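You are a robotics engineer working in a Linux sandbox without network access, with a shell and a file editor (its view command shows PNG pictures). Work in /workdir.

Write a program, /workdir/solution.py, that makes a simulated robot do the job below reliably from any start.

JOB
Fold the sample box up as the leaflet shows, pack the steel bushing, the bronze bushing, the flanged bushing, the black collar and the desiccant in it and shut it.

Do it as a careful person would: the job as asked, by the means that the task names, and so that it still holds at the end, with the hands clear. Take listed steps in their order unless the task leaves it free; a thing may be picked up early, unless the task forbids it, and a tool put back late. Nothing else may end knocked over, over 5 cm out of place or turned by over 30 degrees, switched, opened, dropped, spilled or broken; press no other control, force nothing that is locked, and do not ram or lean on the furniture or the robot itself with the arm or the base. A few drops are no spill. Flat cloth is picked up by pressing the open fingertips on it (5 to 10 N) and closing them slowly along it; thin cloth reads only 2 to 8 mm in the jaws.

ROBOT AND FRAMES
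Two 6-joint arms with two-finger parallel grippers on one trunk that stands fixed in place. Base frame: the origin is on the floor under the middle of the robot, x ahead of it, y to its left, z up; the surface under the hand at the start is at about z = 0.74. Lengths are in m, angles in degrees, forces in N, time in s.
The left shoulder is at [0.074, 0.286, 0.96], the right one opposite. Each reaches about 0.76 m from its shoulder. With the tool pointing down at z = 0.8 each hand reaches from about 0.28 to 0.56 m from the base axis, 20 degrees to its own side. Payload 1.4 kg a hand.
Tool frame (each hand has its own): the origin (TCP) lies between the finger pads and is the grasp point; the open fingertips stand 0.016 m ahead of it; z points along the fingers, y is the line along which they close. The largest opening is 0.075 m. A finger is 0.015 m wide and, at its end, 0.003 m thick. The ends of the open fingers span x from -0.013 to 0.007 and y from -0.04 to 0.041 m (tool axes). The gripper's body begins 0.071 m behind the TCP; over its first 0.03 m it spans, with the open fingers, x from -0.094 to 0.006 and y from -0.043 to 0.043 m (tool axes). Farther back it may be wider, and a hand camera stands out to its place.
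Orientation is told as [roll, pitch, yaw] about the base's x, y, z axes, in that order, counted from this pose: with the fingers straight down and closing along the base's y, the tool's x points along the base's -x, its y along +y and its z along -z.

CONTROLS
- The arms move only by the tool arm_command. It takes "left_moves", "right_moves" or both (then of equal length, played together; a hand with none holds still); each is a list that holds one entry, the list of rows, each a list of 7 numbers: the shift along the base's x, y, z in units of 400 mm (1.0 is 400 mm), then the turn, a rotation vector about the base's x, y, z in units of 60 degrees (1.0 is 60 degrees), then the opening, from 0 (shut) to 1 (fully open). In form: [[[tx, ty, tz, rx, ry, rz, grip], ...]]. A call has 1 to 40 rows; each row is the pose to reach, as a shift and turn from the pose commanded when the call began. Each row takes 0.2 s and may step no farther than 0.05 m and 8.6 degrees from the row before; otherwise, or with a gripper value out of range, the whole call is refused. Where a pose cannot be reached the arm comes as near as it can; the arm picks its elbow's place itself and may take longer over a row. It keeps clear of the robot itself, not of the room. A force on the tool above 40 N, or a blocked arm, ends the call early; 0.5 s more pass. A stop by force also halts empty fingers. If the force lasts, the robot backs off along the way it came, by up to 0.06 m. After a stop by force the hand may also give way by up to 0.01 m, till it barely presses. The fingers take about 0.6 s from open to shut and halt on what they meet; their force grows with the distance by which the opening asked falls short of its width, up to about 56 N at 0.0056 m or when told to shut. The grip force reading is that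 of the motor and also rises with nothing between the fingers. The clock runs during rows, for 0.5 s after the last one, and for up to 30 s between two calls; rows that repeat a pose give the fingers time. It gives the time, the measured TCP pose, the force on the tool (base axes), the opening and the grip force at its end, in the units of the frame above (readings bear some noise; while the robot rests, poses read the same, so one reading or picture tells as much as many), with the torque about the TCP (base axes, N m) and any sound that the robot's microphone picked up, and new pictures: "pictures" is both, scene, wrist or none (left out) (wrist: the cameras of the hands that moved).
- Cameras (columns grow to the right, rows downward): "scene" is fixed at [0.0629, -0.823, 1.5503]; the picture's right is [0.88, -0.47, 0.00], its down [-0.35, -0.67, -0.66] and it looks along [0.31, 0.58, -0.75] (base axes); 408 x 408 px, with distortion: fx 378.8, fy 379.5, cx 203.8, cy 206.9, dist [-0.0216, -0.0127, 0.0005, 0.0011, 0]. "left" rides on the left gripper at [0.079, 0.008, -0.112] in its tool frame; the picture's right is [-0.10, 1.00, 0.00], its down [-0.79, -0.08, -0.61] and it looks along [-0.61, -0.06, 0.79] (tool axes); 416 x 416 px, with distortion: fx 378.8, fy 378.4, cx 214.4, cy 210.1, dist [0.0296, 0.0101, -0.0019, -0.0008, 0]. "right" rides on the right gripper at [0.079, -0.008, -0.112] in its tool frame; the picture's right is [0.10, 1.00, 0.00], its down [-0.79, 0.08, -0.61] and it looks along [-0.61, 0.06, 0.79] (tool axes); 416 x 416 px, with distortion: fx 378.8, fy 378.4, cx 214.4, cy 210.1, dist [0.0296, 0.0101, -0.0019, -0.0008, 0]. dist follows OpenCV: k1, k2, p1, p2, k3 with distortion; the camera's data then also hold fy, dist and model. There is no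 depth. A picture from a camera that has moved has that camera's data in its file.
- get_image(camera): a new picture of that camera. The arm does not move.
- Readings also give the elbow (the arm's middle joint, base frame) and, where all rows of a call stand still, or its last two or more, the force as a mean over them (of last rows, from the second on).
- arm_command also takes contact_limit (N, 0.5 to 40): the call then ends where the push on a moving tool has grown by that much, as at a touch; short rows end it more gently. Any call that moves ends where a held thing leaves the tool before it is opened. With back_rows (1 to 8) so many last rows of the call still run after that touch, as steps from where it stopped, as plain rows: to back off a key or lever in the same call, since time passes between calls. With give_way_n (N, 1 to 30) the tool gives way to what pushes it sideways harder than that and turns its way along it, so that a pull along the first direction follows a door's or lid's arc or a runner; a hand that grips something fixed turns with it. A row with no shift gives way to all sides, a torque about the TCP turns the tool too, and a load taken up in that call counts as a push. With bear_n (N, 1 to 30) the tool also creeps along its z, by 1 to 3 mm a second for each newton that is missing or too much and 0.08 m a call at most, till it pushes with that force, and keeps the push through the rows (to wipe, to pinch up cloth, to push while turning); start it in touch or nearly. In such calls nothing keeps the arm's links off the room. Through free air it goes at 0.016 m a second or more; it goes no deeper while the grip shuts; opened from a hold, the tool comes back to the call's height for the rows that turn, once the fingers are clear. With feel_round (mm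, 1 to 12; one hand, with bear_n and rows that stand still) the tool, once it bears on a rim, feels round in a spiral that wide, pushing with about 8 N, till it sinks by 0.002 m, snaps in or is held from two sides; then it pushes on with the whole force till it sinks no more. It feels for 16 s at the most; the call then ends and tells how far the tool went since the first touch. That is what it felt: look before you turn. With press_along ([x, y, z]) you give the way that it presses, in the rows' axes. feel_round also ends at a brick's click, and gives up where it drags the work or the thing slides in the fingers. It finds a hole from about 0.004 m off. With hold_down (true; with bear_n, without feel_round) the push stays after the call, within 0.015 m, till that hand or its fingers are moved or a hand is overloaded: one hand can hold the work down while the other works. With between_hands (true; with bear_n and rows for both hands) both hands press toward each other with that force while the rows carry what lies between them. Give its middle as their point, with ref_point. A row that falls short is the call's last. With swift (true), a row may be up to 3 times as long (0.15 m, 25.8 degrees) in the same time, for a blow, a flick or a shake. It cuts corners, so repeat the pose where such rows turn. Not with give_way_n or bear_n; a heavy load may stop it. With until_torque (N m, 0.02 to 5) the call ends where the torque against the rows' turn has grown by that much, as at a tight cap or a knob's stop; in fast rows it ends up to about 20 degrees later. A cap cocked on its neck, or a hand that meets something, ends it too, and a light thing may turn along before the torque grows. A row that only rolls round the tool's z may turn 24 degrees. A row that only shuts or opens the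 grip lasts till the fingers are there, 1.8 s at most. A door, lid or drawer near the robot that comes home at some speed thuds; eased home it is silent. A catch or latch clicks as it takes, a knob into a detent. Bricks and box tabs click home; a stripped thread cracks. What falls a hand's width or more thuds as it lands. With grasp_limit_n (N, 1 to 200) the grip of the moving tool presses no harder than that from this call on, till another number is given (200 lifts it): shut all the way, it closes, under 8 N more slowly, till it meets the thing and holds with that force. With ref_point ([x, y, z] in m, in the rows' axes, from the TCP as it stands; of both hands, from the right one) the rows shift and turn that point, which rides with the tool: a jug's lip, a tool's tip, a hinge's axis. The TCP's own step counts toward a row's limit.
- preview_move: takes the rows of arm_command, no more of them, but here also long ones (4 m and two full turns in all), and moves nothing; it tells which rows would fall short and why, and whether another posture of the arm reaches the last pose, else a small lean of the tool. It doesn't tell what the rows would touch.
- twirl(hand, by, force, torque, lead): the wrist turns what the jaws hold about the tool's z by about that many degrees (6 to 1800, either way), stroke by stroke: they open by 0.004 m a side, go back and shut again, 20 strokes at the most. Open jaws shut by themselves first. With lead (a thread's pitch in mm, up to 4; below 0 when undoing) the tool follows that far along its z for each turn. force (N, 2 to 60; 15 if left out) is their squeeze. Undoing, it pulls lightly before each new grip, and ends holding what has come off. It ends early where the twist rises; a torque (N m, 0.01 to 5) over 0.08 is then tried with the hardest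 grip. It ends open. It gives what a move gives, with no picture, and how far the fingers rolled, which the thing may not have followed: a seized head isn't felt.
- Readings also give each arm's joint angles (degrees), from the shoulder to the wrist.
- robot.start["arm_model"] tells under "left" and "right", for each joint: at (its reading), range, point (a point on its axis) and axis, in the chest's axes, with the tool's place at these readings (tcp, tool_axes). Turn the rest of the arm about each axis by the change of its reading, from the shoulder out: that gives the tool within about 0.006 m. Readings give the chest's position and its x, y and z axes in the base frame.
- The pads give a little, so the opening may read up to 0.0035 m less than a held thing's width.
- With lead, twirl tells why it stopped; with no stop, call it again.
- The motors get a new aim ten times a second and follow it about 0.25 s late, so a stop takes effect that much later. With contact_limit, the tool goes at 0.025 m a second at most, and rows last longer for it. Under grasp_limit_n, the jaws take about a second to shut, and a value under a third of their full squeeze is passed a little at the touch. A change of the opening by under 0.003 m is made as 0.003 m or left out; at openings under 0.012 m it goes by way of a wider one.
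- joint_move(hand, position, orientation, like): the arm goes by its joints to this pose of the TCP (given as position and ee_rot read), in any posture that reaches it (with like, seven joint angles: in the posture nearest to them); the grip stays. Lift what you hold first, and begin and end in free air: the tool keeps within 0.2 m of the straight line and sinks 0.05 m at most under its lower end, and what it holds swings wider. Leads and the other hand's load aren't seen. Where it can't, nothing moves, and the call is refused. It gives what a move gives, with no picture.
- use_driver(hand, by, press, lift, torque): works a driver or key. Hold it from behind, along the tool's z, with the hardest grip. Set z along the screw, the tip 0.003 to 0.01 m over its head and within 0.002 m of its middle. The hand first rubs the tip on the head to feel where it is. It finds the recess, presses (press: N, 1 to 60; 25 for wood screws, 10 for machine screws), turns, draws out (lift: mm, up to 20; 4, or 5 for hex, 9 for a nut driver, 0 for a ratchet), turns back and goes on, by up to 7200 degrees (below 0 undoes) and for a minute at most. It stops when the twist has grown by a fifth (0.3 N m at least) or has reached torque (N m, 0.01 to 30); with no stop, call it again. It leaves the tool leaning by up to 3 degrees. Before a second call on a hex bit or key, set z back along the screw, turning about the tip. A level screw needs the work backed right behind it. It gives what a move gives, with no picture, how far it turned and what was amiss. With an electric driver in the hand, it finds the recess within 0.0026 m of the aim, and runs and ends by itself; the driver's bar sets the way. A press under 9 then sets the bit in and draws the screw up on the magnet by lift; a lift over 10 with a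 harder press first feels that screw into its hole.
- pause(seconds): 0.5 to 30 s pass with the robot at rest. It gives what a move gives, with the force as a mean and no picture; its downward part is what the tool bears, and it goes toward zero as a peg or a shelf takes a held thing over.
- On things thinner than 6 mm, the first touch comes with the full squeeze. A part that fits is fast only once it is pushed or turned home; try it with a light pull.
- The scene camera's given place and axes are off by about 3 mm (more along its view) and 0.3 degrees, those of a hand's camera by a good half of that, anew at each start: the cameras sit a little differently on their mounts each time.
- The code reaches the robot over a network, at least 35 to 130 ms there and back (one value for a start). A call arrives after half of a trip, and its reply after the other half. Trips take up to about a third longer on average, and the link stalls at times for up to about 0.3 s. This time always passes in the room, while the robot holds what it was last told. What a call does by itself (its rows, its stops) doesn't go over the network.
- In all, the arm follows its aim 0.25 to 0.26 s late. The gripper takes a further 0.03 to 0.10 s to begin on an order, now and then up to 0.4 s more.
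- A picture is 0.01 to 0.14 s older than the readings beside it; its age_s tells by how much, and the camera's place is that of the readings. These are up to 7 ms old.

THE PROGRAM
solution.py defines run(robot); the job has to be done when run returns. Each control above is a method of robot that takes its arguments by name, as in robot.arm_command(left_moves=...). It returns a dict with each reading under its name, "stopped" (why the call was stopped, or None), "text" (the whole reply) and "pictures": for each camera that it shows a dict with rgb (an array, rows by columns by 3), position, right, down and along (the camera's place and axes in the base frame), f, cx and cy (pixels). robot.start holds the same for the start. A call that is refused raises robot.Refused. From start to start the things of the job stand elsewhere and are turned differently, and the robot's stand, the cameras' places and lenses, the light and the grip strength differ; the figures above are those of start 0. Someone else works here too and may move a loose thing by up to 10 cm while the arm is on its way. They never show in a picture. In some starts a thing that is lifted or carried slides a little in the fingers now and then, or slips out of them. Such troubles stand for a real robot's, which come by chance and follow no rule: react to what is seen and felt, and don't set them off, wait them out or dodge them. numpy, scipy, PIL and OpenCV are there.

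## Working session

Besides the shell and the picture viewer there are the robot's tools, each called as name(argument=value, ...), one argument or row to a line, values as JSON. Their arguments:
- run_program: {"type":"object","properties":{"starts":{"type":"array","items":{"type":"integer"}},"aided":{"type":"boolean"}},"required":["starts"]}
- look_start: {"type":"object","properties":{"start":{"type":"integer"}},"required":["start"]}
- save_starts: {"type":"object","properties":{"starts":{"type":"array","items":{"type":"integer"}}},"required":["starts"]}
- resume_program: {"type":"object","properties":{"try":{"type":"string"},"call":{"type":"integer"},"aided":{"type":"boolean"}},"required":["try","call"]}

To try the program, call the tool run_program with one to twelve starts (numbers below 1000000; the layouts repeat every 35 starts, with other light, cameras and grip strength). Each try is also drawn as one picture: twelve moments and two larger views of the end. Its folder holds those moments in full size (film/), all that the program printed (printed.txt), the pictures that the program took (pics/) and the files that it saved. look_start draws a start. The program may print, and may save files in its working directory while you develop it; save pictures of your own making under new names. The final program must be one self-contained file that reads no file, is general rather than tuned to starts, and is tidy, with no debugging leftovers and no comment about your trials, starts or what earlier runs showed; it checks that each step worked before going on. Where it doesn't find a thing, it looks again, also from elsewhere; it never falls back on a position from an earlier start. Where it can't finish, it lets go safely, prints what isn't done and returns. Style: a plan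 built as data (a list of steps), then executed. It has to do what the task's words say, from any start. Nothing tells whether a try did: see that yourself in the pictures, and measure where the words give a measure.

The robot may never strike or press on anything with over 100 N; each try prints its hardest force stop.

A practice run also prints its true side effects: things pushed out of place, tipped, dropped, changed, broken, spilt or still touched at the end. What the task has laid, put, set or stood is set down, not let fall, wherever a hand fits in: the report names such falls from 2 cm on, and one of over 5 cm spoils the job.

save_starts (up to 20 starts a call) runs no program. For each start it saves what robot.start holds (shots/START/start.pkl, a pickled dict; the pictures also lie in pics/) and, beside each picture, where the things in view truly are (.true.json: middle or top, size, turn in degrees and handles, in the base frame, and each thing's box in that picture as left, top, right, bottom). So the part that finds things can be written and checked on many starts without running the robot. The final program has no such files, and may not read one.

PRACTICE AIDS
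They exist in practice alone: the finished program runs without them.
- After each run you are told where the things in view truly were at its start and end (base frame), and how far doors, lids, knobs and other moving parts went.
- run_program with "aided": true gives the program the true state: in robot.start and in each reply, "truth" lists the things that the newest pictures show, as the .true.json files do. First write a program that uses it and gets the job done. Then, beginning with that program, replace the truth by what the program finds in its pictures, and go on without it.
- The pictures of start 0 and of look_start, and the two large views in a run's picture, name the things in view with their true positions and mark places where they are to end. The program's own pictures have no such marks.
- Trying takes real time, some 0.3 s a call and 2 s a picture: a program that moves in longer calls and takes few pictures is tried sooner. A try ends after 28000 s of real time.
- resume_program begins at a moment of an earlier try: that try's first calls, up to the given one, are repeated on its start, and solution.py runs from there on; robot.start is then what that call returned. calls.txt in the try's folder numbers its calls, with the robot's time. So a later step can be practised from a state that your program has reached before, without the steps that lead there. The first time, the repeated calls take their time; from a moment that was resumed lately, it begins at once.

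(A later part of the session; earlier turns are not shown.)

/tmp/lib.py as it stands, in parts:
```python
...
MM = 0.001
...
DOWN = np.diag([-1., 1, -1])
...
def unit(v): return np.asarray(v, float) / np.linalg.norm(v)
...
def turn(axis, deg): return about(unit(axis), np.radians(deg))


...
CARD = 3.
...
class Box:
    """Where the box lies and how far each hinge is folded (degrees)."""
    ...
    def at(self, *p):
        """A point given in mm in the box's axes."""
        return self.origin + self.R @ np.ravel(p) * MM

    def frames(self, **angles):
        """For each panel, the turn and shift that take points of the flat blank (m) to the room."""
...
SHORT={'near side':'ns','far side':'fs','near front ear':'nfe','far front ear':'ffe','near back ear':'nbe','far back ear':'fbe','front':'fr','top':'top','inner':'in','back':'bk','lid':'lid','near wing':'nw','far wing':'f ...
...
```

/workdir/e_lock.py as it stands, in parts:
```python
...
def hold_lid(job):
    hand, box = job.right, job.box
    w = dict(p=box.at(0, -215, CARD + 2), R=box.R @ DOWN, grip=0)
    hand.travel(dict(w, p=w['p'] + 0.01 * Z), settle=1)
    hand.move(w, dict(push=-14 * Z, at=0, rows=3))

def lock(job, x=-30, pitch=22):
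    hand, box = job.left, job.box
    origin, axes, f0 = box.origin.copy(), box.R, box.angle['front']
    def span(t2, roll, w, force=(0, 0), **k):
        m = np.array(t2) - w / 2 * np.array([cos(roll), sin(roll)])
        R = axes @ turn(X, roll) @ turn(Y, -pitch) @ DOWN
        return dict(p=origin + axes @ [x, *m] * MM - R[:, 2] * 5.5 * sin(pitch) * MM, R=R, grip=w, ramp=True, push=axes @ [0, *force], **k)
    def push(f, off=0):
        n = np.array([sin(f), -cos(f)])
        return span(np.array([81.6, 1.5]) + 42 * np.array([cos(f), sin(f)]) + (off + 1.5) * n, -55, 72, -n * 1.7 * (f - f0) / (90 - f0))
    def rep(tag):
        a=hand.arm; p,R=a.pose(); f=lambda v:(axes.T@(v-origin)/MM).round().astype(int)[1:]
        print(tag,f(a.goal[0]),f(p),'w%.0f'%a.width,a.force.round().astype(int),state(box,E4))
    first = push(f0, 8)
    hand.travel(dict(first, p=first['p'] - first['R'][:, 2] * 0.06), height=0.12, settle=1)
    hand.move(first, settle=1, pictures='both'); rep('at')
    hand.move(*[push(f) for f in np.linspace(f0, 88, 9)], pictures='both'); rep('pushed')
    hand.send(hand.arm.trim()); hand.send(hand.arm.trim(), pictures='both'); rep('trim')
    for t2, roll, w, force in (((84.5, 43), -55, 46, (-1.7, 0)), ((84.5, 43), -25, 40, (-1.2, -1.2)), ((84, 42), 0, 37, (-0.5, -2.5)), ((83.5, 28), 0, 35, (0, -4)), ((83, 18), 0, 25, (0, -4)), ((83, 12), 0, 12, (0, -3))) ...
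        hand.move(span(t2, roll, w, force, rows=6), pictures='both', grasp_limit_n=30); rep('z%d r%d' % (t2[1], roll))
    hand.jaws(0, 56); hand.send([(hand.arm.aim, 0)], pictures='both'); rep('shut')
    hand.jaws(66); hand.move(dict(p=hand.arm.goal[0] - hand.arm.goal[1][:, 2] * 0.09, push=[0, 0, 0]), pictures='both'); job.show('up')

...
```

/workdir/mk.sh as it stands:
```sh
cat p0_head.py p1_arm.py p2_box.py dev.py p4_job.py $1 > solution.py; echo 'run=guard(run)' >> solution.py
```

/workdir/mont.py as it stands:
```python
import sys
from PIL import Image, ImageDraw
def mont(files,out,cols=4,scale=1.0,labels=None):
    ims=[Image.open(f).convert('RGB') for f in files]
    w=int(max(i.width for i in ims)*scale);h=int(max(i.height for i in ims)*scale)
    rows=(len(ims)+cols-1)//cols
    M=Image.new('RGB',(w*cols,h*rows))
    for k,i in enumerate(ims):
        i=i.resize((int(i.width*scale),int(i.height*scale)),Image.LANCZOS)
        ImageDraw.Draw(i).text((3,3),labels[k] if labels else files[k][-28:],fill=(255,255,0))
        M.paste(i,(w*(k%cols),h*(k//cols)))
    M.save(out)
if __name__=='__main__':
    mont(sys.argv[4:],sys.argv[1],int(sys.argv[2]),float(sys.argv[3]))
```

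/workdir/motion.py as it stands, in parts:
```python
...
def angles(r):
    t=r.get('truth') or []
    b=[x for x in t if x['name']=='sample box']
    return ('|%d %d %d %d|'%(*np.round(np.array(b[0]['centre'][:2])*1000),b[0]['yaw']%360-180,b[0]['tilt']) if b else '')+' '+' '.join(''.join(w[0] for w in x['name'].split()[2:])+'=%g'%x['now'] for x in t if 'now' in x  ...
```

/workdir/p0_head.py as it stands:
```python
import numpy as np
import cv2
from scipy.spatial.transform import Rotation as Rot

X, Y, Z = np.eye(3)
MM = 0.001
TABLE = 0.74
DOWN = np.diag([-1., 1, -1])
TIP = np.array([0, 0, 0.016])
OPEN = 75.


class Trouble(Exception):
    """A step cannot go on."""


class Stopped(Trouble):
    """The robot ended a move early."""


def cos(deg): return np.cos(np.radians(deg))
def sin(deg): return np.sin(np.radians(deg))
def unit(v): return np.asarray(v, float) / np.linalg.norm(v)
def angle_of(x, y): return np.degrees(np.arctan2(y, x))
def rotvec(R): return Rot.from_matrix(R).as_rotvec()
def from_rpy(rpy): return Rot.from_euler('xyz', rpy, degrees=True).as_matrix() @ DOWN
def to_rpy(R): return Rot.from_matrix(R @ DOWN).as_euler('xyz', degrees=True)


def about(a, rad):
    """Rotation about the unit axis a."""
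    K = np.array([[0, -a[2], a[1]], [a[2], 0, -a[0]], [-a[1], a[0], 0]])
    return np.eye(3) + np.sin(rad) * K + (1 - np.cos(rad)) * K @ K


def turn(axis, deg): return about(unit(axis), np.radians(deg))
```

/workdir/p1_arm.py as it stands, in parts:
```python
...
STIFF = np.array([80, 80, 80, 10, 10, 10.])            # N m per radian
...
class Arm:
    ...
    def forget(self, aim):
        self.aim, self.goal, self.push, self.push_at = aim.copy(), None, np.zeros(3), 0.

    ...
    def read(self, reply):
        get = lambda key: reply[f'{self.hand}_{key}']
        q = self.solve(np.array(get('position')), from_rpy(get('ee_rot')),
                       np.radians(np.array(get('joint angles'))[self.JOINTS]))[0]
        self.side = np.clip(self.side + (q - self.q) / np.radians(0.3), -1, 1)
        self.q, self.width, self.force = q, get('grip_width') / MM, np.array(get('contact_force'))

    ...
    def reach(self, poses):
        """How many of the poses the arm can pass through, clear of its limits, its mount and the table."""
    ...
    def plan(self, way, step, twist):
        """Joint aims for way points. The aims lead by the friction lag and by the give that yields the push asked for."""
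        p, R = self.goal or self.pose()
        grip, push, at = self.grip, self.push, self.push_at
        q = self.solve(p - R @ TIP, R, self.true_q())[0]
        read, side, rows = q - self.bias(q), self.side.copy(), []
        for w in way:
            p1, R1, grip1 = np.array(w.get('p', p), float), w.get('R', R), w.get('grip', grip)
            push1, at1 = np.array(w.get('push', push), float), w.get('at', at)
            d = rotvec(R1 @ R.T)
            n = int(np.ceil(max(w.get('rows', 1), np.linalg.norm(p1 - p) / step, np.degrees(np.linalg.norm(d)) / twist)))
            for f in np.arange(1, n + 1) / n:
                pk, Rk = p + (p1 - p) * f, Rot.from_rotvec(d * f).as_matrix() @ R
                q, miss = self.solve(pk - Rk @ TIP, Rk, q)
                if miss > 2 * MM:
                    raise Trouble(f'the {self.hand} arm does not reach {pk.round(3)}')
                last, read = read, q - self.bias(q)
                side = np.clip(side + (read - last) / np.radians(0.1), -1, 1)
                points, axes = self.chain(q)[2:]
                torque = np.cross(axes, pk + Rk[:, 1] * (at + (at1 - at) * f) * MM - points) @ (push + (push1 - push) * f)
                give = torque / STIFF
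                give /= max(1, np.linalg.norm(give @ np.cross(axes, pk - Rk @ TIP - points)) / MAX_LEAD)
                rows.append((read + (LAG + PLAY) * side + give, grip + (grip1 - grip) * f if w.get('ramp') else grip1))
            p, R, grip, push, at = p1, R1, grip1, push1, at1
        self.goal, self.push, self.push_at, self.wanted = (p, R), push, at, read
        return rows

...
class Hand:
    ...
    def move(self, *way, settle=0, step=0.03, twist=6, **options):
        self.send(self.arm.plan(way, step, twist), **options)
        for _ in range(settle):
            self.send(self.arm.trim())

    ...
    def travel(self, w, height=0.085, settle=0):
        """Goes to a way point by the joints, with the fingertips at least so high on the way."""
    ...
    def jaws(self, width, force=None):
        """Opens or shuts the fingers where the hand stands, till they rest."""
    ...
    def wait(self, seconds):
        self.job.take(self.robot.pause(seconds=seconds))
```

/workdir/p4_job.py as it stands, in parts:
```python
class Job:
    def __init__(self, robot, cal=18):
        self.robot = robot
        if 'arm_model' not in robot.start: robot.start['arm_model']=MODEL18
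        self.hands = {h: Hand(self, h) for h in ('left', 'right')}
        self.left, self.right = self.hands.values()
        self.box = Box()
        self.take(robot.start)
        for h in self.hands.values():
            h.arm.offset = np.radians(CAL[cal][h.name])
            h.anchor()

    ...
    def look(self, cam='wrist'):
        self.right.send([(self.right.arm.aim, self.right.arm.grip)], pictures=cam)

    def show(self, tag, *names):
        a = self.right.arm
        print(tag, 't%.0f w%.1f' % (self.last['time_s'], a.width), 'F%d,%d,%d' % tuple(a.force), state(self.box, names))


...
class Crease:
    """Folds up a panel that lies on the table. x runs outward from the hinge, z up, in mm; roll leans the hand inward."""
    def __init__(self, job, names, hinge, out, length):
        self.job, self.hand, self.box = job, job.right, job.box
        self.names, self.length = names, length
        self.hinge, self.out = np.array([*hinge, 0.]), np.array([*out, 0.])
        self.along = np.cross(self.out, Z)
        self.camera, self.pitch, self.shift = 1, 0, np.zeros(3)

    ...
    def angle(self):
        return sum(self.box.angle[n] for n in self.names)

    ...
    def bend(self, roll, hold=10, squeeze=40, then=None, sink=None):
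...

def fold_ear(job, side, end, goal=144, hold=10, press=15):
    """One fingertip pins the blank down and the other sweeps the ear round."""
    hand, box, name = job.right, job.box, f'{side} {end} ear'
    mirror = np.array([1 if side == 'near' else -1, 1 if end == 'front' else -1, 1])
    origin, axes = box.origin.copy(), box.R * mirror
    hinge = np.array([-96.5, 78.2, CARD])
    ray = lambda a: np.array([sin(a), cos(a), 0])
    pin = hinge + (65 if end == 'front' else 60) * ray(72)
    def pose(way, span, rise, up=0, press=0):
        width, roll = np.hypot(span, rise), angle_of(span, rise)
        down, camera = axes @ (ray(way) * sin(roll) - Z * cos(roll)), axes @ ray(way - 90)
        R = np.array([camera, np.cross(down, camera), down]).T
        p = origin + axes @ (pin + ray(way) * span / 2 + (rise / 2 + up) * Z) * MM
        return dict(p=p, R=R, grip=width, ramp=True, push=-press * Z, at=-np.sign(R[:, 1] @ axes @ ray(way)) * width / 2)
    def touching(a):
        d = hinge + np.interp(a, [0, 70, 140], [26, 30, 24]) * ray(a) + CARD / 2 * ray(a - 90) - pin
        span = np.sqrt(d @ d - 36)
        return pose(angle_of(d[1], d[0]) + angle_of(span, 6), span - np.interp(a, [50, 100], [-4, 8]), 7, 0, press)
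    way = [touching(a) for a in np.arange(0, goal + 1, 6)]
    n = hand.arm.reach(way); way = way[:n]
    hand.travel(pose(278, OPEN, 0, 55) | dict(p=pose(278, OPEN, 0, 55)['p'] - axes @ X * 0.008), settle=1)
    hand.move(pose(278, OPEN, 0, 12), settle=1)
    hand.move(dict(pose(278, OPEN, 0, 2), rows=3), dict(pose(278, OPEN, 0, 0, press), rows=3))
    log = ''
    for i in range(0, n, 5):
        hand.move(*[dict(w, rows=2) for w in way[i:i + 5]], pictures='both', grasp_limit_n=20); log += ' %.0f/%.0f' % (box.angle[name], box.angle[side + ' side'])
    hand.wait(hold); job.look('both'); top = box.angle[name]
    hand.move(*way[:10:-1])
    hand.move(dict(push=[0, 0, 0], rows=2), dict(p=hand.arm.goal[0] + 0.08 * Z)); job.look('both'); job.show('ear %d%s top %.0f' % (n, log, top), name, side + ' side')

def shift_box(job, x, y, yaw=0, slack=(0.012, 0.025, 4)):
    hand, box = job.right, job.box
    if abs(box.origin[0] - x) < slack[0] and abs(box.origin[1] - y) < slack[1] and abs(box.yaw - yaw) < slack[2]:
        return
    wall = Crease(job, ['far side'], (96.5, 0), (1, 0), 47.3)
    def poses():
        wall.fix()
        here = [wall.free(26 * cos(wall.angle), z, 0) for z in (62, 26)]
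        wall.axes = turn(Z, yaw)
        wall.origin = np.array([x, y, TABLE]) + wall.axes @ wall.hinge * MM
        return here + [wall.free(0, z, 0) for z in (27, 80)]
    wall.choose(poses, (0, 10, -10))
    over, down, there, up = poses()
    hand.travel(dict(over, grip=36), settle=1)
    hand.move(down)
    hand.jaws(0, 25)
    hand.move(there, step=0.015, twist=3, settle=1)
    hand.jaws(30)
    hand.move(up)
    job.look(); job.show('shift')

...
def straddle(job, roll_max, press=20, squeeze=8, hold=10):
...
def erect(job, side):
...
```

```bash
cd /workdir
python3 - <<'E'
s=open('p4_job.py').read()
a=s.index('def fold_ear'); b=s.index('def shift_box')
s=s[:a]+'''def fold_ear(job, side, end, goal=140, hold=10, press=5):
    """Pinches an ear and turns it in, while bearing on the base's other corner so that the blank cannot spin."""
    hand, box, name = job.right, job.box, f'{side} {end} ear'
    sx, sy = (-1 if side == 'near' else 1), (1 if end == 'front' else -1)
    start, corner = box.angle[name], box.at(sx * 96.5, -sy * 81.6, 0)
    def pose(a, up=0, press=0, lean=88):
        R, t = box.frames(**{name.replace(' ', '_'): a, side + '_side': lean})[name]
        cam = unit(R @ Y * [1, 1, 0]) * sx * sy
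        p = R @ np.array([sx * 122, sy * (78.2 + (30 if sx < 0 else 40)), 1.5]) * MM + t + up * MM * Z
        return dict(p=p, R=np.array([cam, np.cross(-Z, cam), -Z]).T, push=-press * Z, at=0, moment=np.cross(corner - p, -press * Z))
    way = [pose(a, 0, press) for a in np.arange(start, goal + 1, 5)]
    way = way[:hand.arm.reach(way)]
    lean = box.angle[side + ' side']
    hand.travel(dict(pose(start, 35, 0, lean), grip=40), settle=1)
    hand.move(pose(start, 0, 0, lean), settle=1)
    hand.jaws(0, 56)
    hand.move(dict(way[0], rows=4))
    log = ''
    for i in range(0, len(way), 6):
        hand.move(*way[i:i + 6], pictures='both'); log += ' %.0f/%.0f/%.0f' % (box.angle[name], box.angle[side + ' side'], box.yaw)
    hand.wait(hold); top = box.angle[name]
    hand.move(*way[:-12:-1])
    hand.move(dict(push=[0, 0, 0], moment=[0, 0, 0], rows=3), dict(grip=24, rows=4), dict(p=hand.arm.goal[0] + 0.06 * Z)); job.look('both'); job.show('ear %d%s top %.0f' % (len(way), log, top), name, side + ' side')

'''+s[b:]
s=s.replace("def __init__(self, robot, cal=18):","def __init__(self, robot, cal=18, **known):").replace("        self.box = Box()\n","        self.box = Box()\n        for k,v in SHORT.items(): self.box.angle[k]=known.get(v,0.)\n")
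open('p4_job.py','w').write(s)
s=open('p1_arm.py').read()
s=s.replace("self.aim, self.goal, self.push, self.push_at = aim.copy(), None, np.zeros(3), 0.","self.aim, self.goal, self.push, self.push_at, self.moment = aim.copy(), None, np.zeros(3), 0., np.zeros(3)")
s=s.replace("grip, push, at = self.grip, self.push, self.push_at\n","grip, push, at, moment = self.grip, self.push, self.push_at, self.moment\n")
s=s.replace("push1, at1 = np.array(w.get('push', push), float), w.get('at', at)","push1, at1, moment1 = np.array(w.get('push', push), float), w.get('at', at), np.array(w.get('moment', moment), float)")
s=s.replace("give = torque / STIFF","give = (torque + axes @ (moment + (moment1 - moment) * f)) / STIFF")
s=s.replace("p, R, grip, push, at = p1, R1, grip1, push1, at1","p, R, grip, push, at, moment = p1, R1, grip1, push1, at1, moment1")
s=s.replace("self.goal, self.push, self.push_at, self.wanted = (p, R), push, at, read","self.goal, self.push, self.push_at, self.moment, self.wanted = (p, R), push, at, moment, read")
open('p1_arm.py','w').write(s)
E
cat > e1.py <<'E'
def run(robot):
    job=Job(robot,ns=83,fs=84,top=3,**{'in':12}); job.look('both'); box=job.box
    shift_box(job,0.395,-0.26,2)
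    for s,e in (('near','front'),('near','back'),('far','back'),('far','front')): fold_ear(job,s,e)
E
sh mk.sh e1.py
```

```text
(no output)
```

resume_program(
  try="049_start18",
  call=215,
  aided=true,
)

```text
start 18: the program ran to its end; ended at 653 s after 74 calls; force stops 0; side effects: none; picture: runs/052_start18/film.png
truly, at the start (base frame, m): sample box middle [0.44, -0.05, 0.741], turned 172.0 degrees; steel bushing middle [0.452, 0.182, 0.75], turned -140.0 degrees; sample box inside top [0.439, -0.052, 0.743], turned 172.0 degrees; bronze bushing middle [0.378, 0.263, 0.75], turned -98.0 degrees; flanged bushing middle [0.555, 0.176, 0.75], turned 108.0 degrees; black collar middle [0.534, 0.37, 0.748], turned 83.0 degrees; desiccant middle [0.618, 0.286, 0.75], turned -32.0 degrees; sample box right side middle [0.321, -0.034, 0.741], turned to 0.0 degrees (shut 90.0, open 0.0); sample box right front ear middle [0.336, 0.073, 0.741], turned to -0.0 degrees (shut 90.0, open 0.0); sample box right back ear middle [0.306, -0.137, 0.741], turned to 0.0 degrees (shut 90.0, open 0.0); sample box inner wall middle [0.461, 0.107, 0.741], turned to 0.0 degrees (shut 90.0, open 0.0); sample box front wall middle [0.454, 0.054, 0.741], turned to -0.0 degrees (shut 90.0, open 0.0); sample box wall top middle [0.458, 0.081, 0.741], turned to -0.0 degrees (shut 90.0, open 0.0); sample box back wall middle [0.425, -0.154, 0.741], turned to -0.0 degrees (shut 90.0, open 0.0); sample box right lid wing middle [0.302, -0.241, 0.741], turned to 0.0 degrees (shut 90.0, open 0.0); sample box lid middle [0.411, -0.253, 0.741], turned to 0.0 degrees (shut 90.0, open 0.0)
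truly, at the end (base frame, m): sample box middle [0.405, -0.258, 0.741], turned 179.0 degrees; steel bushing middle [0.452, 0.182, 0.75], turned -140.0 degrees; sample box inside top [0.405, -0.26, 0.743], turned 179.0 degrees; bronze bushing middle [0.378, 0.263, 0.75], turned -98.0 degrees; black collar middle [0.534, 0.37, 0.748], turned 83.0 degrees; desiccant middle [0.618, 0.286, 0.75], turned -32.0 degrees; sample box left front ear middle [0.476, -0.177, 0.767], turned to 81.8 degrees (shut 90.0, open 0.0); sample box left side middle [0.504, -0.26, 0.765], turned to 85.3 degrees (shut 90.0, open 0.0); sample box front wall middle [0.407, -0.153, 0.742], turned to 0.3 degrees (shut 90.0, open 0.0); sample box wall top middle [0.408, -0.126, 0.742], turned to 3.4 degrees (shut 90.0, open 0.0); sample box inner wall middle [0.408, -0.101, 0.749], turned to 12.2 degrees (shut 90.0, open 0.0); sample box right front ear middle [0.336, -0.175, 0.768], turned to 81.5 degrees (shut 90.0, open 0.0); sample box left back ear middle [0.476, -0.342, 0.767], turned to 80.5 degrees (shut 90.0, open 0.0); sample box right side middle [0.306, -0.257, 0.765], turned to 83.8 degrees (shut 90.0, open 0.0); sample box back wall middle [0.404, -0.364, 0.742], turned to 0.0 degrees (shut 90.0, open 0.0); sample box right back ear middle [0.331, -0.339, 0.768], turned to 83.3 degrees (shut 90.0, open 0.0)
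truly, parts that move: sample box right side turns from 90 (shut) to 0 (open) degrees: 0 at the start, 0 to 91.1 on the way, 83.8 at the end; sample box right front ear turns from 90 (shut) to 0 (open) degrees: -0 at the start, -2 to 139.6 on the way, 81.5 at the end; sample box right back ear turns from 90 (shut) to 0 (open) degrees: 0 at the start, -3.4 to 140.4 on the way, 83.3 at the end; sample box inner wall turns from 90 (shut) to 0 (open) degrees: 0 at the start, 0 to 12.2 on the way, 12.2 at the end; sample box front wall turns from 90 (shut) to 0 (open) degrees: -0 at the start, -0.2 to 0.4 on the way, 0.3 at the end; sample box wall top turns from 90 (shut) to 0 (open) degrees: -0 at the start, -0 to 3.4 on the way, 3.4 at the end; sample box back wall turns from 90 (shut) to 0 (open) degrees: -0 at the start, -0.7 to 1 on the way, 0 at the end; sample box right lid wing turns from 90 (shut) to 0 (open) degrees: 0 at the start, 0 to 20.6 on the way, 20.6 at the end
shift t516 w30.4 F-1,0,-1 |398 -262 2.6 0| top=3 in=12 fl=25 ns=83 nw=21 fs=85 fw=4
ear 29 23/90/2 53/90/2 84/91/3 113/91/3 138/91/3 top 140 t550 w24.2 F0,0,-2 |397 -261 2.6 0| nfe=82 ns=84
ear 29 21/89/4 52/89/4 82/90/3 114/90/2 139/90/2 top 140 t584 w24.2 F1,0,-2 |401 -264 1.6 0| nbe=83 ns=84
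ear 29 20/90/-1 49/90/-2 79/90/-2 109/91/-2 134/92/-2 top 136 t618 w24.2 F0,-1,-2 |406 -258 -2.4 0| fbe=81 fs=85
ear 29 22/89/-1 51/89/-1 81/89/-1 111/90/-1 137/90/-1 top 138 t653 w24.2 F0,1,-2 |405 -258 -1.0 0| ffe=82 fs=85
```

```bash
cd /workdir; cat > e1.py <<'E'
def run(robot):
    job=Job(robot,ns=84,fs=85,top=3,nfe=82,ffe=82,**{'in':12}); job.look('both'); box=job.box
    c=Crease(job,['top','inner'],(-18,132),(0,1),49.5)
    for k in range(3):
        if c.angle>60: break
        c.bend(54)
    job.show('inner')
    shift_box(job,0.40,-0.24,0)
    straddle(job,19); straddle(job,55)
    shift_box(job,0.40,-0.19,0,(0.01,0.012,3))
    erect(job,'near'); erect(job,'far'); job.look('both'); job.show('ready')
E
sh mk.sh e1.py
```

```text
(no output)
```

resume_program(
  try="052_start18",
  call=289,
  aided=true,
)

```text
start 18: the program ran to its end; ended at 805 s after 75 calls; force stops 0; side effects: none; picture: runs/053_start18/film.png
truly, at the start (base frame, m): sample box middle [0.44, -0.05, 0.741], turned 172.0 degrees; steel bushing middle [0.452, 0.182, 0.75], turned -140.0 degrees; sample box inside top [0.439, -0.052, 0.743], turned 172.0 degrees; bronze bushing middle [0.378, 0.263, 0.75], turned -98.0 degrees; flanged bushing middle [0.555, 0.176, 0.75], turned 108.0 degrees; black collar middle [0.534, 0.37, 0.748], turned 83.0 degrees; desiccant middle [0.618, 0.286, 0.75], turned -32.0 degrees; sample box right side middle [0.321, -0.034, 0.741], turned to 0.0 degrees (shut 90.0, open 0.0); sample box right front ear middle [0.336, 0.073, 0.741], turned to -0.0 degrees (shut 90.0, open 0.0); sample box right back ear middle [0.306, -0.137, 0.741], turned to 0.0 degrees (shut 90.0, open 0.0); sample box inner wall middle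 [0.461, 0.107, 0.741], turned to 0.0 degrees (shut 90.0, open 0.0); sample box front wall middle [0.454, 0.054, 0.741], turned to -0.0 degrees (shut 90.0, open 0.0); sample box wall top middle [0.458, 0.081, 0.741], turned to -0.0 degrees (shut 90.0, open 0.0); sample box back wall middle [0.425, -0.154, 0.741], turned to -0.0 degrees (shut 90.0, open 0.0); sample box right lid wing middle [0.302, -0.241, 0.741], turned to 0.0 degrees (shut 90.0, open 0.0); sample box lid middle [0.411, -0.253, 0.741], turned to 0.0 degrees (shut 90.0, open 0.0)
truly, at the end (base frame, m): sample box middle [0.395, -0.189, 0.741], turned 179.0 degrees; steel bushing middle [0.452, 0.182, 0.75], turned -140.0 degrees; sample box inside top [0.395, -0.191, 0.743], turned 179.0 degrees; bronze bushing middle [0.378, 0.263, 0.75], turned -98.0 degrees; black collar middle [0.534, 0.37, 0.748], turned 83.0 degrees; desiccant middle [0.618, 0.286, 0.75], turned -32.0 degrees; sample box left side middle [0.494, -0.191, 0.765], turned to 85.3 degrees (shut 90.0, open 0.0); sample box left back ear middle [0.466, -0.273, 0.767], turned to 79.7 degrees (shut 90.0, open 0.0); sample box left front ear middle [0.466, -0.108, 0.767], turned to 81.8 degrees (shut 90.0, open 0.0); sample box front wall middle [0.397, -0.088, 0.754], turned to 31.0 degrees (shut 90.0, open 0.0); sample box inner wall middle [0.397, -0.071, 0.791], turned to 77.0 degrees (shut 90.0, open 0.0); sample box back wall middle [0.394, -0.295, 0.742], turned to 0.0 degrees (shut 90.0, open 0.0); sample box wall top middle [0.397, -0.065, 0.768], turned to 5.1 degrees (shut 90.0, open 0.0); sample box right front ear middle [0.326, -0.107, 0.768], turned to 82.8 degrees (shut 90.0, open 0.0); sample box right back ear middle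 [0.321, -0.27, 0.768], turned to 82.5 degrees (shut 90.0, open 0.0); sample box right side middle [0.296, -0.188, 0.765], turned to 84.0 degrees (shut 90.0, open 0.0)
truly, parts that move: sample box right side turns from 90 (shut) to 0 (open) degrees: 0 at the start, 0 to 91.1 on the way, 84 at the end; sample box right front ear turns from 90 (shut) to 0 (open) degrees: -0 at the start, -2 to 139.6 on the way, 82.8 at the end; sample box right back ear turns from 90 (shut) to 0 (open) degrees: 0 at the start, -3.4 to 140.4 on the way, 82.5 at the end; sample box inner wall turns from 90 (shut) to 0 (open) degrees: 0 at the start, 0 to 129.8 on the way, 77 at the end; sample box front wall turns from 90 (shut) to 0 (open) degrees: -0 at the start, -0.6 to 60.6 on the way, 31 at the end; sample box wall top turns from 90 (shut) to 0 (open) degrees: -0 at the start, -0 to 14.8 on the way, 5.1 at the end; sample box back wall turns from 90 (shut) to 0 (open) degrees: -0 at the start, -1 to 1 on the way, 0 at the end; sample box right lid wing turns from 90 (shut) to 0 (open) degrees: 0 at the start, 0 to 20.6 on the way, 20.6 at the end
bend 54 c-1 p0 31/25 53/12 86/2 88/2 90/2 top 143 t689 w49.9 F0,0,-2 |407 -263 -1.5 0| top=5 in=77
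inner t689 w49.9 F0,0,-2 |407 -263 -1.5 0| top=5 in=77 ns=84 nfe=81 nbe=83 fs=85 ffe=81 fbe=80
inset 14 end 62 n 7/7
up t719 w74.9 F0,-1,-1 |408 -276 -1.5 0| fr=8 top=5 in=77 ns=84 nfe=81 nbe=83 fs=85 ffe=81 fbe=80
inset 14 end 55 n 18/18
up t757 w74.9 F-4,-1,0 |407 -288 -1.1 0| fr=33 top=5 in=77 ns=82 nfe=83 nbe=82 fs=83 ffe=82 fbe=80
shift t771 w30.4 F0,-2,-1 |400 -189 -0.6 0| fr=32 top=5 in=77 ns=82 nfe=83 nbe=82 fs=85 ffe=82 fbe=80
erect t788 w30.4 F0,-1,-2 |396 -190 -1.5 0| ns=84
erect t804 w30.4 F0,1,-1 |395 -189 -1.0 0| fs=85
ready t805 w30.4 F0,0,-2 |395 -189 -1.0 0| fr=31 top=5 in=77 ns=84 nfe=83 nbe=82 nw=21 fs=85 ffe=82 fbe=80
```

```bash
cd /workdir && python3 - <<'E'
s=open('e_lock.py').read()
s=s[:s.index('def run(robot)')]
s=s.replace("rows=6), pictures='both', grasp_limit_n=30)","rows=8), dict(rows=5), pictures='both', grasp_limit_n=30)")
open('e_lock.py','w').write(s)
E
cat e_lock.py > e1.py; cat >> e1.py <<'E'
def run(robot):
    job=Job(robot,ns=84,fs=85,top=5,nfe=82,ffe=82,fr=31,**{'in':77}); job.look('both'); box=job.box
    hold_lid(job); job.look('both'); job.show('held')
    lock(job)
E
sh mk.sh e1.py
```

```text
(no output)
```

resume_program(
  try="053_start18",
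  call=364,
  aided=true,
)

```text
start 18: the program ran to its end; ended at 849 s after 25 calls; force stops 0; side effects: ship box lid is still touched; picture: runs/054_start18/film.png
truly, at the start (base frame, m): sample box middle [0.44, -0.05, 0.741], turned 172.0 degrees; steel bushing middle [0.452, 0.182, 0.75], turned -140.0 degrees; sample box inside top [0.439, -0.052, 0.743], turned 172.0 degrees; bronze bushing middle [0.378, 0.263, 0.75], turned -98.0 degrees; flanged bushing middle [0.555, 0.176, 0.75], turned 108.0 degrees; black collar middle [0.534, 0.37, 0.748], turned 83.0 degrees; desiccant middle [0.618, 0.286, 0.75], turned -32.0 degrees; sample box right side middle [0.321, -0.034, 0.741], turned to 0.0 degrees (shut 90.0, open 0.0); sample box right front ear middle [0.336, 0.073, 0.741], turned to -0.0 degrees (shut 90.0, open 0.0); sample box right back ear middle [0.306, -0.137, 0.741], turned to 0.0 degrees (shut 90.0, open 0.0); sample box inner wall middle [0.461, 0.107, 0.741], turned to 0.0 degrees (shut 90.0, open 0.0); sample box front wall middle [0.454, 0.054, 0.741], turned to -0.0 degrees (shut 90.0, open 0.0); sample box wall top middle [0.458, 0.081, 0.741], turned to -0.0 degrees (shut 90.0, open 0.0); sample box back wall middle [0.425, -0.154, 0.741], turned to -0.0 degrees (shut 90.0, open 0.0); sample box right lid wing middle [0.302, -0.241, 0.741], turned to 0.0 degrees (shut 90.0, open 0.0); sample box lid middle [0.411, -0.253, 0.741], turned to 0.0 degrees (shut 90.0, open 0.0)
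truly, at the end (base frame, m): sample box middle [0.395, -0.189, 0.742], turned 179.0 degrees; sample box inside top [0.395, -0.191, 0.743], turned 179.0 degrees; bronze bushing middle [0.378, 0.263, 0.75], turned -98.0 degrees; desiccant middle [0.618, 0.286, 0.75], turned -32.0 degrees; sample box lid middle [0.392, -0.395, 0.741], turned to 0.1 degrees (shut 90.0, open 0.0); sample box right front ear middle [0.326, -0.107, 0.768], turned to 82.8 degrees (shut 90.0, open 0.0); sample box lid flap middle [0.391, -0.488, 0.75], turned to 25.2 degrees (shut 90.0, open 0.0); sample box inner wall middle [0.396, -0.08, 0.796], turned to 77.1 degrees (shut 90.0, open 0.0); sample box left lid wing middle [0.502, -0.399, 0.743], turned to 4.0 degrees (shut 90.0, open 0.0); sample box back wall middle [0.393, -0.295, 0.741], turned to -0.1 degrees (shut 90.0, open 0.0); sample box right lid wing middle [0.283, -0.396, 0.748], turned to 20.6 degrees (shut 90.0, open 0.0); sample box wall top middle [0.397, -0.07, 0.775], turned to 5.6 degrees (shut 90.0, open 0.0); sample box right side middle [0.296, -0.188, 0.765], turned to 83.9 degrees (shut 90.0, open 0.0); sample box front wall middle [0.396, -0.09, 0.757], turned to 40.7 degrees (shut 90.0, open 0.0); sample box left back ear middle [0.466, -0.273, 0.767], turned to 79.7 degrees (shut 90.0, open 0.0); sample box right back ear middle [0.321, -0.27, 0.768], turned to 82.5 degrees (shut 90.0, open 0.0)
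truly, parts that move: sample box right side turns from 90 (shut) to 0 (open) degrees: 0 at the start, 0 to 90.7 on the way, 83.9 at the end; sample box right front ear turns from 90 (shut) to 0 (open) degrees: -0 at the start, -0 to 99.9 on the way, 82.8 at the end; sample box right back ear turns from 90 (shut) to 0 (open) degrees: 0 at the start, 0 to 83.3 on the way, 82.5 at the end; sample box inner wall turns from 90 (shut) to 0 (open) degrees: 0 at the start, 0 to 129.8 on the way, 77.1 at the end; sample box front wall turns from 90 (shut) to 0 (open) degrees: -0 at the start, -0.6 to 74.6 on the way, 40.7 at the end; sample box wall top turns from 90 (shut) to 0 (open) degrees: -0 at the start, -0 to 14.8 on the way, 5.6 at the end; sample box back wall turns from 90 (shut) to 0 (open) degrees: -0 at the start, -1 to 5.1 on the way, -0.1 at the end; sample box right lid wing turns from 90 (shut) to 0 (open) degrees: 0 at the start, 0 to 20.6 on the way, 20.6 at the end
held t815 w0.0 F2,0,17 |395 -189 -0.8 0| fr=31 top=5 in=77 fl=25 ns=84 nfe=83 nbe=82 nw=21 fs=85 ffe=82 fbe=80 fw=4
at [103  46] [102  46] w72 [ 0  0 -4] |395 -189 -0.7 0| fr=31 top=5 in=77 ns=84 fs=85 nfe=83 ffe=82
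pushed [65 74] [69 67] w72 [-3  5  1] |395 -190 -0.7 9| fr=39 top=5 in=77 ns=84 fs=85 nfe=83 ffe=82
trim [65 74] [67 71] w72 [ 0  2 -3] |395 -191 -0.9 10| fr=37 top=5 in=77 ns=84 fs=85 nfe=83 ffe=82
z43 r-55 [73 63] [74 59] w47 [ 2 -1  2] |395 -191 -0.7 12| fr=20 top=1 in=97 ns=84 fs=85 nfe=83 ffe=82
z43 r-25 [67 53] [70 48] w46 [-3  6  1] |395 -190 -0.7 9| fr=47 top=5 in=100 ns=84 fs=85 nfe=83 ffe=82
z42 r0 [66 44] [70 35] w46 [-2  7  1] |395 -190 -0.9 6| fr=69 top=8 in=102 ns=83 fs=85 nfe=93 ffe=82
z28 r0 [66 30] [72 18] w46 [1 0 3] |395 -189 -0.7 0| fr=75 top=8 in=102 ns=85 fs=85 nfe=100 ffe=82
z18 r0 [70 20] [73 17] w46 [ 1 -6  3] |395 -189 -0.7 0| fr=74 top=8 in=103 ns=85 fs=85 nfe=99 ffe=82
z12 r0 [77 14] [74 16] w46 [ 2 -6  4] |395 -189 -0.7 0| fr=71 top=8 in=104 ns=85 fs=85 nfe=96 ffe=82
shut [77 14] [74 16] w46 [ 2 -6  2] |395 -189 -0.7 0| fr=71 top=8 in=105 ns=85 fs=85 nfe=95 ffe=82
up t849 w0.0 F2,0,17 |395 -189 -0.7 0| fr=41 top=6 in=77 fl=25 ns=84 nfe=83 nbe=82 nw=21 fs=85 ffe=82 fbe=80 fw=4
```

```bash
cd /workdir && sed -n '312,345p' runs/053_start18/calls.txt | tr '\n' ';'; cd runs/053_start18/pics; ls *right.png | tr '\n' ' '; python3 /workdir/mont.py /workdir/v/m.png 4 0.7 $(ls *right.png | sed -n '8,15p')
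```

```text
312 695.7 s arm_command;313 697.6 s arm_command;314 701.8 s arm_command;315 703.0 s arm_command;316 713.5 s pause;317 714.3 s arm_command;318 715.6 s arm_command;319 718.2 s arm_command;320 719.0 s arm_command;321 720.0 s arm_command;322 720.8 s arm_command;323 722.0 s arm_command;324 722.8 s arm_command;325 724.5 s arm_command;326 726.5 s arm_command;327 730.7 s arm_command;328 735.4 s arm_command;329 739.6 s arm_command;330 750.2 s pause;331 750.9 s arm_command;332 753.1 s arm_command;333 756.3 s arm_command;334 757.1 s arm_command;335 761.1 s arm_command;336 761.9 s arm_command;337 762.8 s arm_command;338 765.7 s arm_command;339 767.7 s arm_command;340 768.4 s arm_command;341 769.4 s arm_command;342 770.3 s arm_command;343 771.1 s arm_command;344 771.9 s arm_command;345 778.1 s arm_command;343_right.png 346_right.png 360_right.png 369_right.png 370_right.png 372_right.png 375_right.png 382_right.png 383_right.png 384_right.png 386_right.png 389_right.png 398_right.png 408_right.png 419_right.png 420_right.png 
```

View /workdir/v/m.png

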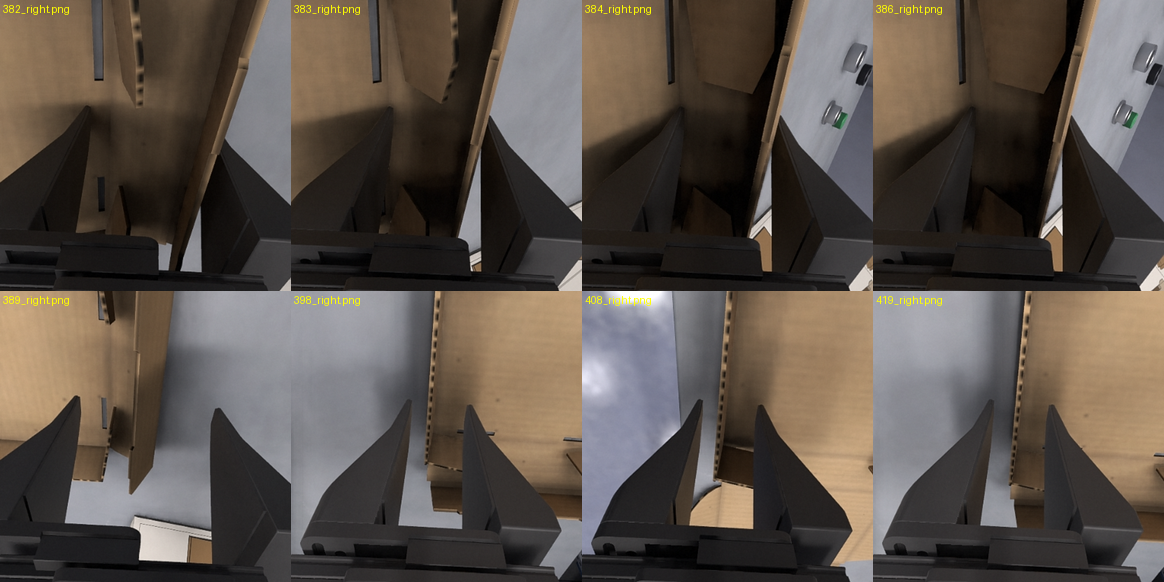

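```bash
cd /workdir && python3 - <<'E'
s=open('e_lock.py').read()
s=s.replace("def lock(job","""def hold_base(job, lean=30, press=18):
    hand, box = job.right, job.box
    w = dict(p=box.at(-18, -55, CARD + 2), R=box.R @ turn(X, lean) @ DOWN, grip=0)
    hand.travel(dict(w, p=w['p'] - 0.07 * w['R'][:, 2]))
    hand.move(dict(w, p=w['p'] + 0.008 * Z), settle=1)
    hand.move(w, dict(push=-press * Z, at=0, rows=3))

def lock(job""")
s=s.replace("((84.5, 43), -55, 46, (-1.7, 0)), ((84.5, 43), -25, 40, (-1.2, -1.2)), ((84, 42), 0, 37, (-0.5, -2.5))","((84.5, 43), -55, 38, (-1.7, 0)), ((84.5, 43), -25, 35, (-1.2, -1.2)), ((84, 42), 0, 35, (-0.5, -2.5))").replace("grasp_limit_n=30","grasp_limit_n=15")
open('e_lock.py','w').write(s)
E
cat e_lock.py > e1.py; cat >> e1.py <<'E'
def run(robot):
    job=Job(robot,ns=84,fs=85,top=5,nfe=82,ffe=82,fr=31,**{'in':77}); job.look('both'); box=job.box
    hold_base(job); job.look('both'); job.show('held')
    lock(job)
E
sh mk.sh e1.py
```

```text
(no output)
```

resume_program(
  try="053_start18",
  call=364,
  aided=true,
)

```text
start 18: the program ran to its end; ended at 854 s after 28 calls; force stops 0; side effects: ship box is still touched; picture: runs/055_start18/film.png
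truly, at the start (base frame, m): sample box middle [0.44, -0.05, 0.741], turned 172.0 degrees; steel bushing middle [0.452, 0.182, 0.75], turned -140.0 degrees; sample box inside top [0.439, -0.052, 0.743], turned 172.0 degrees; bronze bushing middle [0.378, 0.263, 0.75], turned -98.0 degrees; flanged bushing middle [0.555, 0.176, 0.75], turned 108.0 degrees; black collar middle [0.534, 0.37, 0.748], turned 83.0 degrees; desiccant middle [0.618, 0.286, 0.75], turned -32.0 degrees; sample box right side middle [0.321, -0.034, 0.741], turned to 0.0 degrees (shut 90.0, open 0.0); sample box right front ear middle [0.336, 0.073, 0.741], turned to -0.0 degrees (shut 90.0, open 0.0); sample box right back ear middle [0.306, -0.137, 0.741], turned to 0.0 degrees (shut 90.0, open 0.0); sample box inner wall middle [0.461, 0.107, 0.741], turned to 0.0 degrees (shut 90.0, open 0.0); sample box front wall middle [0.454, 0.054, 0.741], turned to -0.0 degrees (shut 90.0, open 0.0); sample box wall top middle [0.458, 0.081, 0.741], turned to -0.0 degrees (shut 90.0, open 0.0); sample box back wall middle [0.425, -0.154, 0.741], turned to -0.0 degrees (shut 90.0, open 0.0); sample box right lid wing middle [0.302, -0.241, 0.741], turned to 0.0 degrees (shut 90.0, open 0.0); sample box lid middle [0.411, -0.253, 0.741], turned to 0.0 degrees (shut 90.0, open 0.0)
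truly, at the end (base frame, m): sample box middle [0.395, -0.189, 0.741], turned 179.0 degrees; sample box inside top [0.395, -0.191, 0.743], turned 179.0 degrees; bronze bushing middle [0.378, 0.263, 0.75], turned -98.0 degrees; desiccant middle [0.618, 0.286, 0.75], turned -32.0 degrees; sample box back wall middle [0.393, -0.294, 0.741], turned to 0.2 degrees (shut 90.0, open 0.0); sample box right back ear middle [0.321, -0.27, 0.767], turned to 82.5 degrees (shut 90.0, open 0.0); sample box right front ear middle [0.326, -0.106, 0.768], turned to 82.9 degrees (shut 90.0, open 0.0); sample box left back ear middle [0.466, -0.273, 0.767], turned to 79.7 degrees (shut 90.0, open 0.0); sample box inner wall middle [0.396, -0.099, 0.794], turned to 77.4 degrees (shut 90.0, open 0.0); sample box right side middle [0.296, -0.187, 0.765], turned to 84.0 degrees (shut 90.0, open 0.0); sample box wall top middle [0.397, -0.078, 0.782], turned to 27.0 degrees (shut 90.0, open 0.0); sample box front wall middle [0.397, -0.093, 0.76], turned to 52.2 degrees (shut 90.0, open 0.0); sample box left side middle [0.494, -0.191, 0.765], turned to 85.1 degrees (shut 90.0, open 0.0); sample box lid middle [0.392, -0.394, 0.742], turned to -0.1 degrees (shut 90.0, open 0.0); sample box left front ear middle [0.466, -0.109, 0.767], turned to 83.6 degrees (shut 90.0, open 0.0); sample box right lid wing middle [0.283, -0.396, 0.748], turned to 20.6 degrees (shut 90.0, open 0.0)
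truly, parts that move: sample box right side turns from 90 (shut) to 0 (open) degrees: 0 at the start, 0 to 87.6 on the way, 84 at the end; sample box right front ear turns from 90 (shut) to 0 (open) degrees: -0 at the start, -0 to 90.8 on the way, 82.9 at the end; sample box right back ear turns from 90 (shut) to 0 (open) degrees: 0 at the start, 0 to 82.5 on the way, 82.5 at the end; sample box inner wall turns from 90 (shut) to 0 (open) degrees: 0 at the start, 0 to 127 on the way, 77.4 at the end; sample box front wall turns from 90 (shut) to 0 (open) degrees: -0 at the start, -0 to 90.7 on the way, 52.2 at the end; sample box wall top turns from 90 (shut) to 0 (open) degrees: -0 at the start, -0 to 54.7 on the way, 27 at the end; sample box back wall turns from 90 (shut) to 0 (open) degrees: -0 at the start, -0 to 0.2 on the way, 0.2 at the end; sample box right lid wing turns from 90 (shut) to 0 (open) degrees: 0 at the start, 0 to 20.6 on the way, 20.6 at the end
held t816 w0.0 F0,-2,19 |395 -189 -0.8 0| fr=31 top=5 in=77 ns=84 nfe=83 nbe=82 nw=21 fs=85 ffe=82 fbe=80 fw=4
at [103  46] [103  46] w72 [-1  2  1] |395 -189 -0.8 0| fr=31 top=5 in=77 ns=84 fs=85 nfe=83 ffe=82
pushed [65 74] [75 62] w72 [-3  8  3] |395 -189 -0.8 0| fr=67 top=5 in=77 ns=83 fs=83 nfe=85 ffe=85
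trim [65 74] [72 65] w72 [ 2  3 -4] |395 -189 -0.8 0| fr=71 top=5 in=77 ns=82 fs=83 nfe=86 ffe=86
z43 r-55 [75 60] [81 49] w38 [1 1 3] |395 -189 -0.8 0| fr=70 top=5 in=77 ns=82 fs=82 nfe=86 ffe=86
z43 r-25 [69 52] [70 49] w35 [-3  5  2] |395 -189 -0.8 0| fr=85 top=7 in=93 ns=82 fs=82 nfe=89 ffe=89
z42 r0 [66 44] [65 45] w35 [-3  8  4] |395 -189 -0.8 0| fr=90 top=10 in=108 ns=82 fs=82 nfe=91 ffe=91
z28 r0 [66 30] [67 37] w35 [-2  3  8] |395 -189 -0.8 0| fr=91 top=14 in=112 ns=83 fs=83 nfe=91 ffe=91
z18 r0 [70 20] [70 35] w27 [ 0 -5  9] |395 -189 -0.8 0| fr=90 top=16 in=122 ns=85 fs=85 nfe=90 ffe=90
z12 r0 [77 14] [72 33] w23 [ 1 -5  8] |395 -189 -0.8 0| fr=90 top=18 in=127 ns=86 fs=86 nfe=90 ffe=90
shut [77 14] [77 32] w9 [ 0 -1  6] |395 -189 -1.0 0| fr=91 top=55 in=123 ns=88 fs=88 nfe=90 ffe=90
up t854 w0.0 F0,-1,19 |395 -189 -1.0 0| fr=52 top=27 in=77 ns=84 nfe=83 nbe=82 nw=21 fs=85 ffe=84 fbe=80 fw=4
```

```bash
cd /workdir && tail -14 runs/055_start18/calls.txt | tr '\n' ';'; cd runs/055_start18/pics; python3 /workdir/mont.py /workdir/v/m.png 3 1.0 $(ls *left.png | tail -6)
```

```text
379 826.1 s arm_command;380 826.9 s arm_command;381 830.1 s arm_command;382 833.3 s arm_command;383 836.5 s arm_command;384 839.7 s arm_command;385 843.4 s arm_command;386 846.6 s arm_command;387 848.1 s arm_command;388 849.4 s arm_command;389 850.1 s arm_command;390 850.9 s arm_command;391 852.9 s arm_command;392 854.0 s arm_command;
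```

View /workdir/v/m.png

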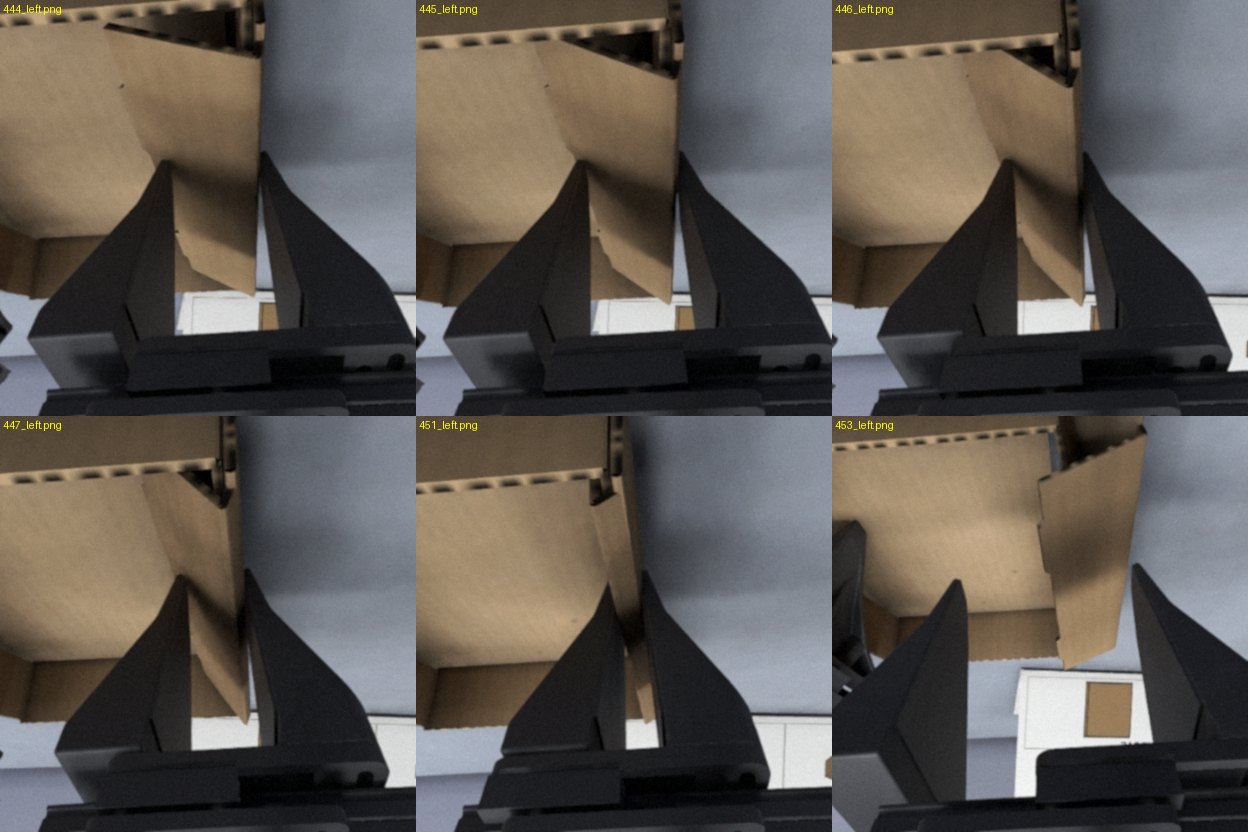

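```bash
cd /workdir && python3 - <<'E'
s=open('e_lock.py').read()
a=s.index("    for t2, roll, w, force in")
s=s[:a]+'''    for t2, roll, w, force, G in (((84.5, 43), -55, 38, (-2.5, 0), 15), ((84.5, 43), -25, 35, (-1.2, -1.2), 15), ((84, 42), 0, 35, (-0.5, -2.5), 15), ((83.5, 28), 0, 33, (0, -8), 15), ((83, 20), 0, 22, (0, -10), 15),
            ((83, 16), 0, 0, (0, -8), 8), ((83, 16), 0, 0, (0, -16), 8), ((83, 14), 0, 0, (0, -24), 8), ((83, 14), 0, 0, (0, -24), 14)):
        hand.move(dict(span(t2, roll, max(w, 9), force, rows=8), grip=w), dict(rows=8), pictures='both', grasp_limit_n=G); rep('z%d r%d G%d' % (t2[1], roll, G))
    for roll in (6, 12, 0):
        hand.move(dict(span((83, 14), roll, 9, (0, -20), rows=5), grip=0), dict(rows=5), pictures='both'); rep('r%d' % roll)
    hand.move(dict(push=[0, 0, 0], rows=2)); hand.jaws(66); hand.move(dict(p=hand.arm.goal[0] - hand.arm.goal[1][:, 2] * 0.09), pictures='both'); job.show('up')

'''
open('e_lock.py','w').write(s)
E
cat e_lock.py > e1.py; cat >> e1.py <<'E'
def run(robot):
    job=Job(robot,ns=84,fs=85,top=5,nfe=82,ffe=82,fr=31,**{'in':77}); job.look('both'); box=job.box
    hold_base(job); job.look('both'); job.show('held')
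    lock(job)
E
sh mk.sh e1.py
```

```text
(no output)
```

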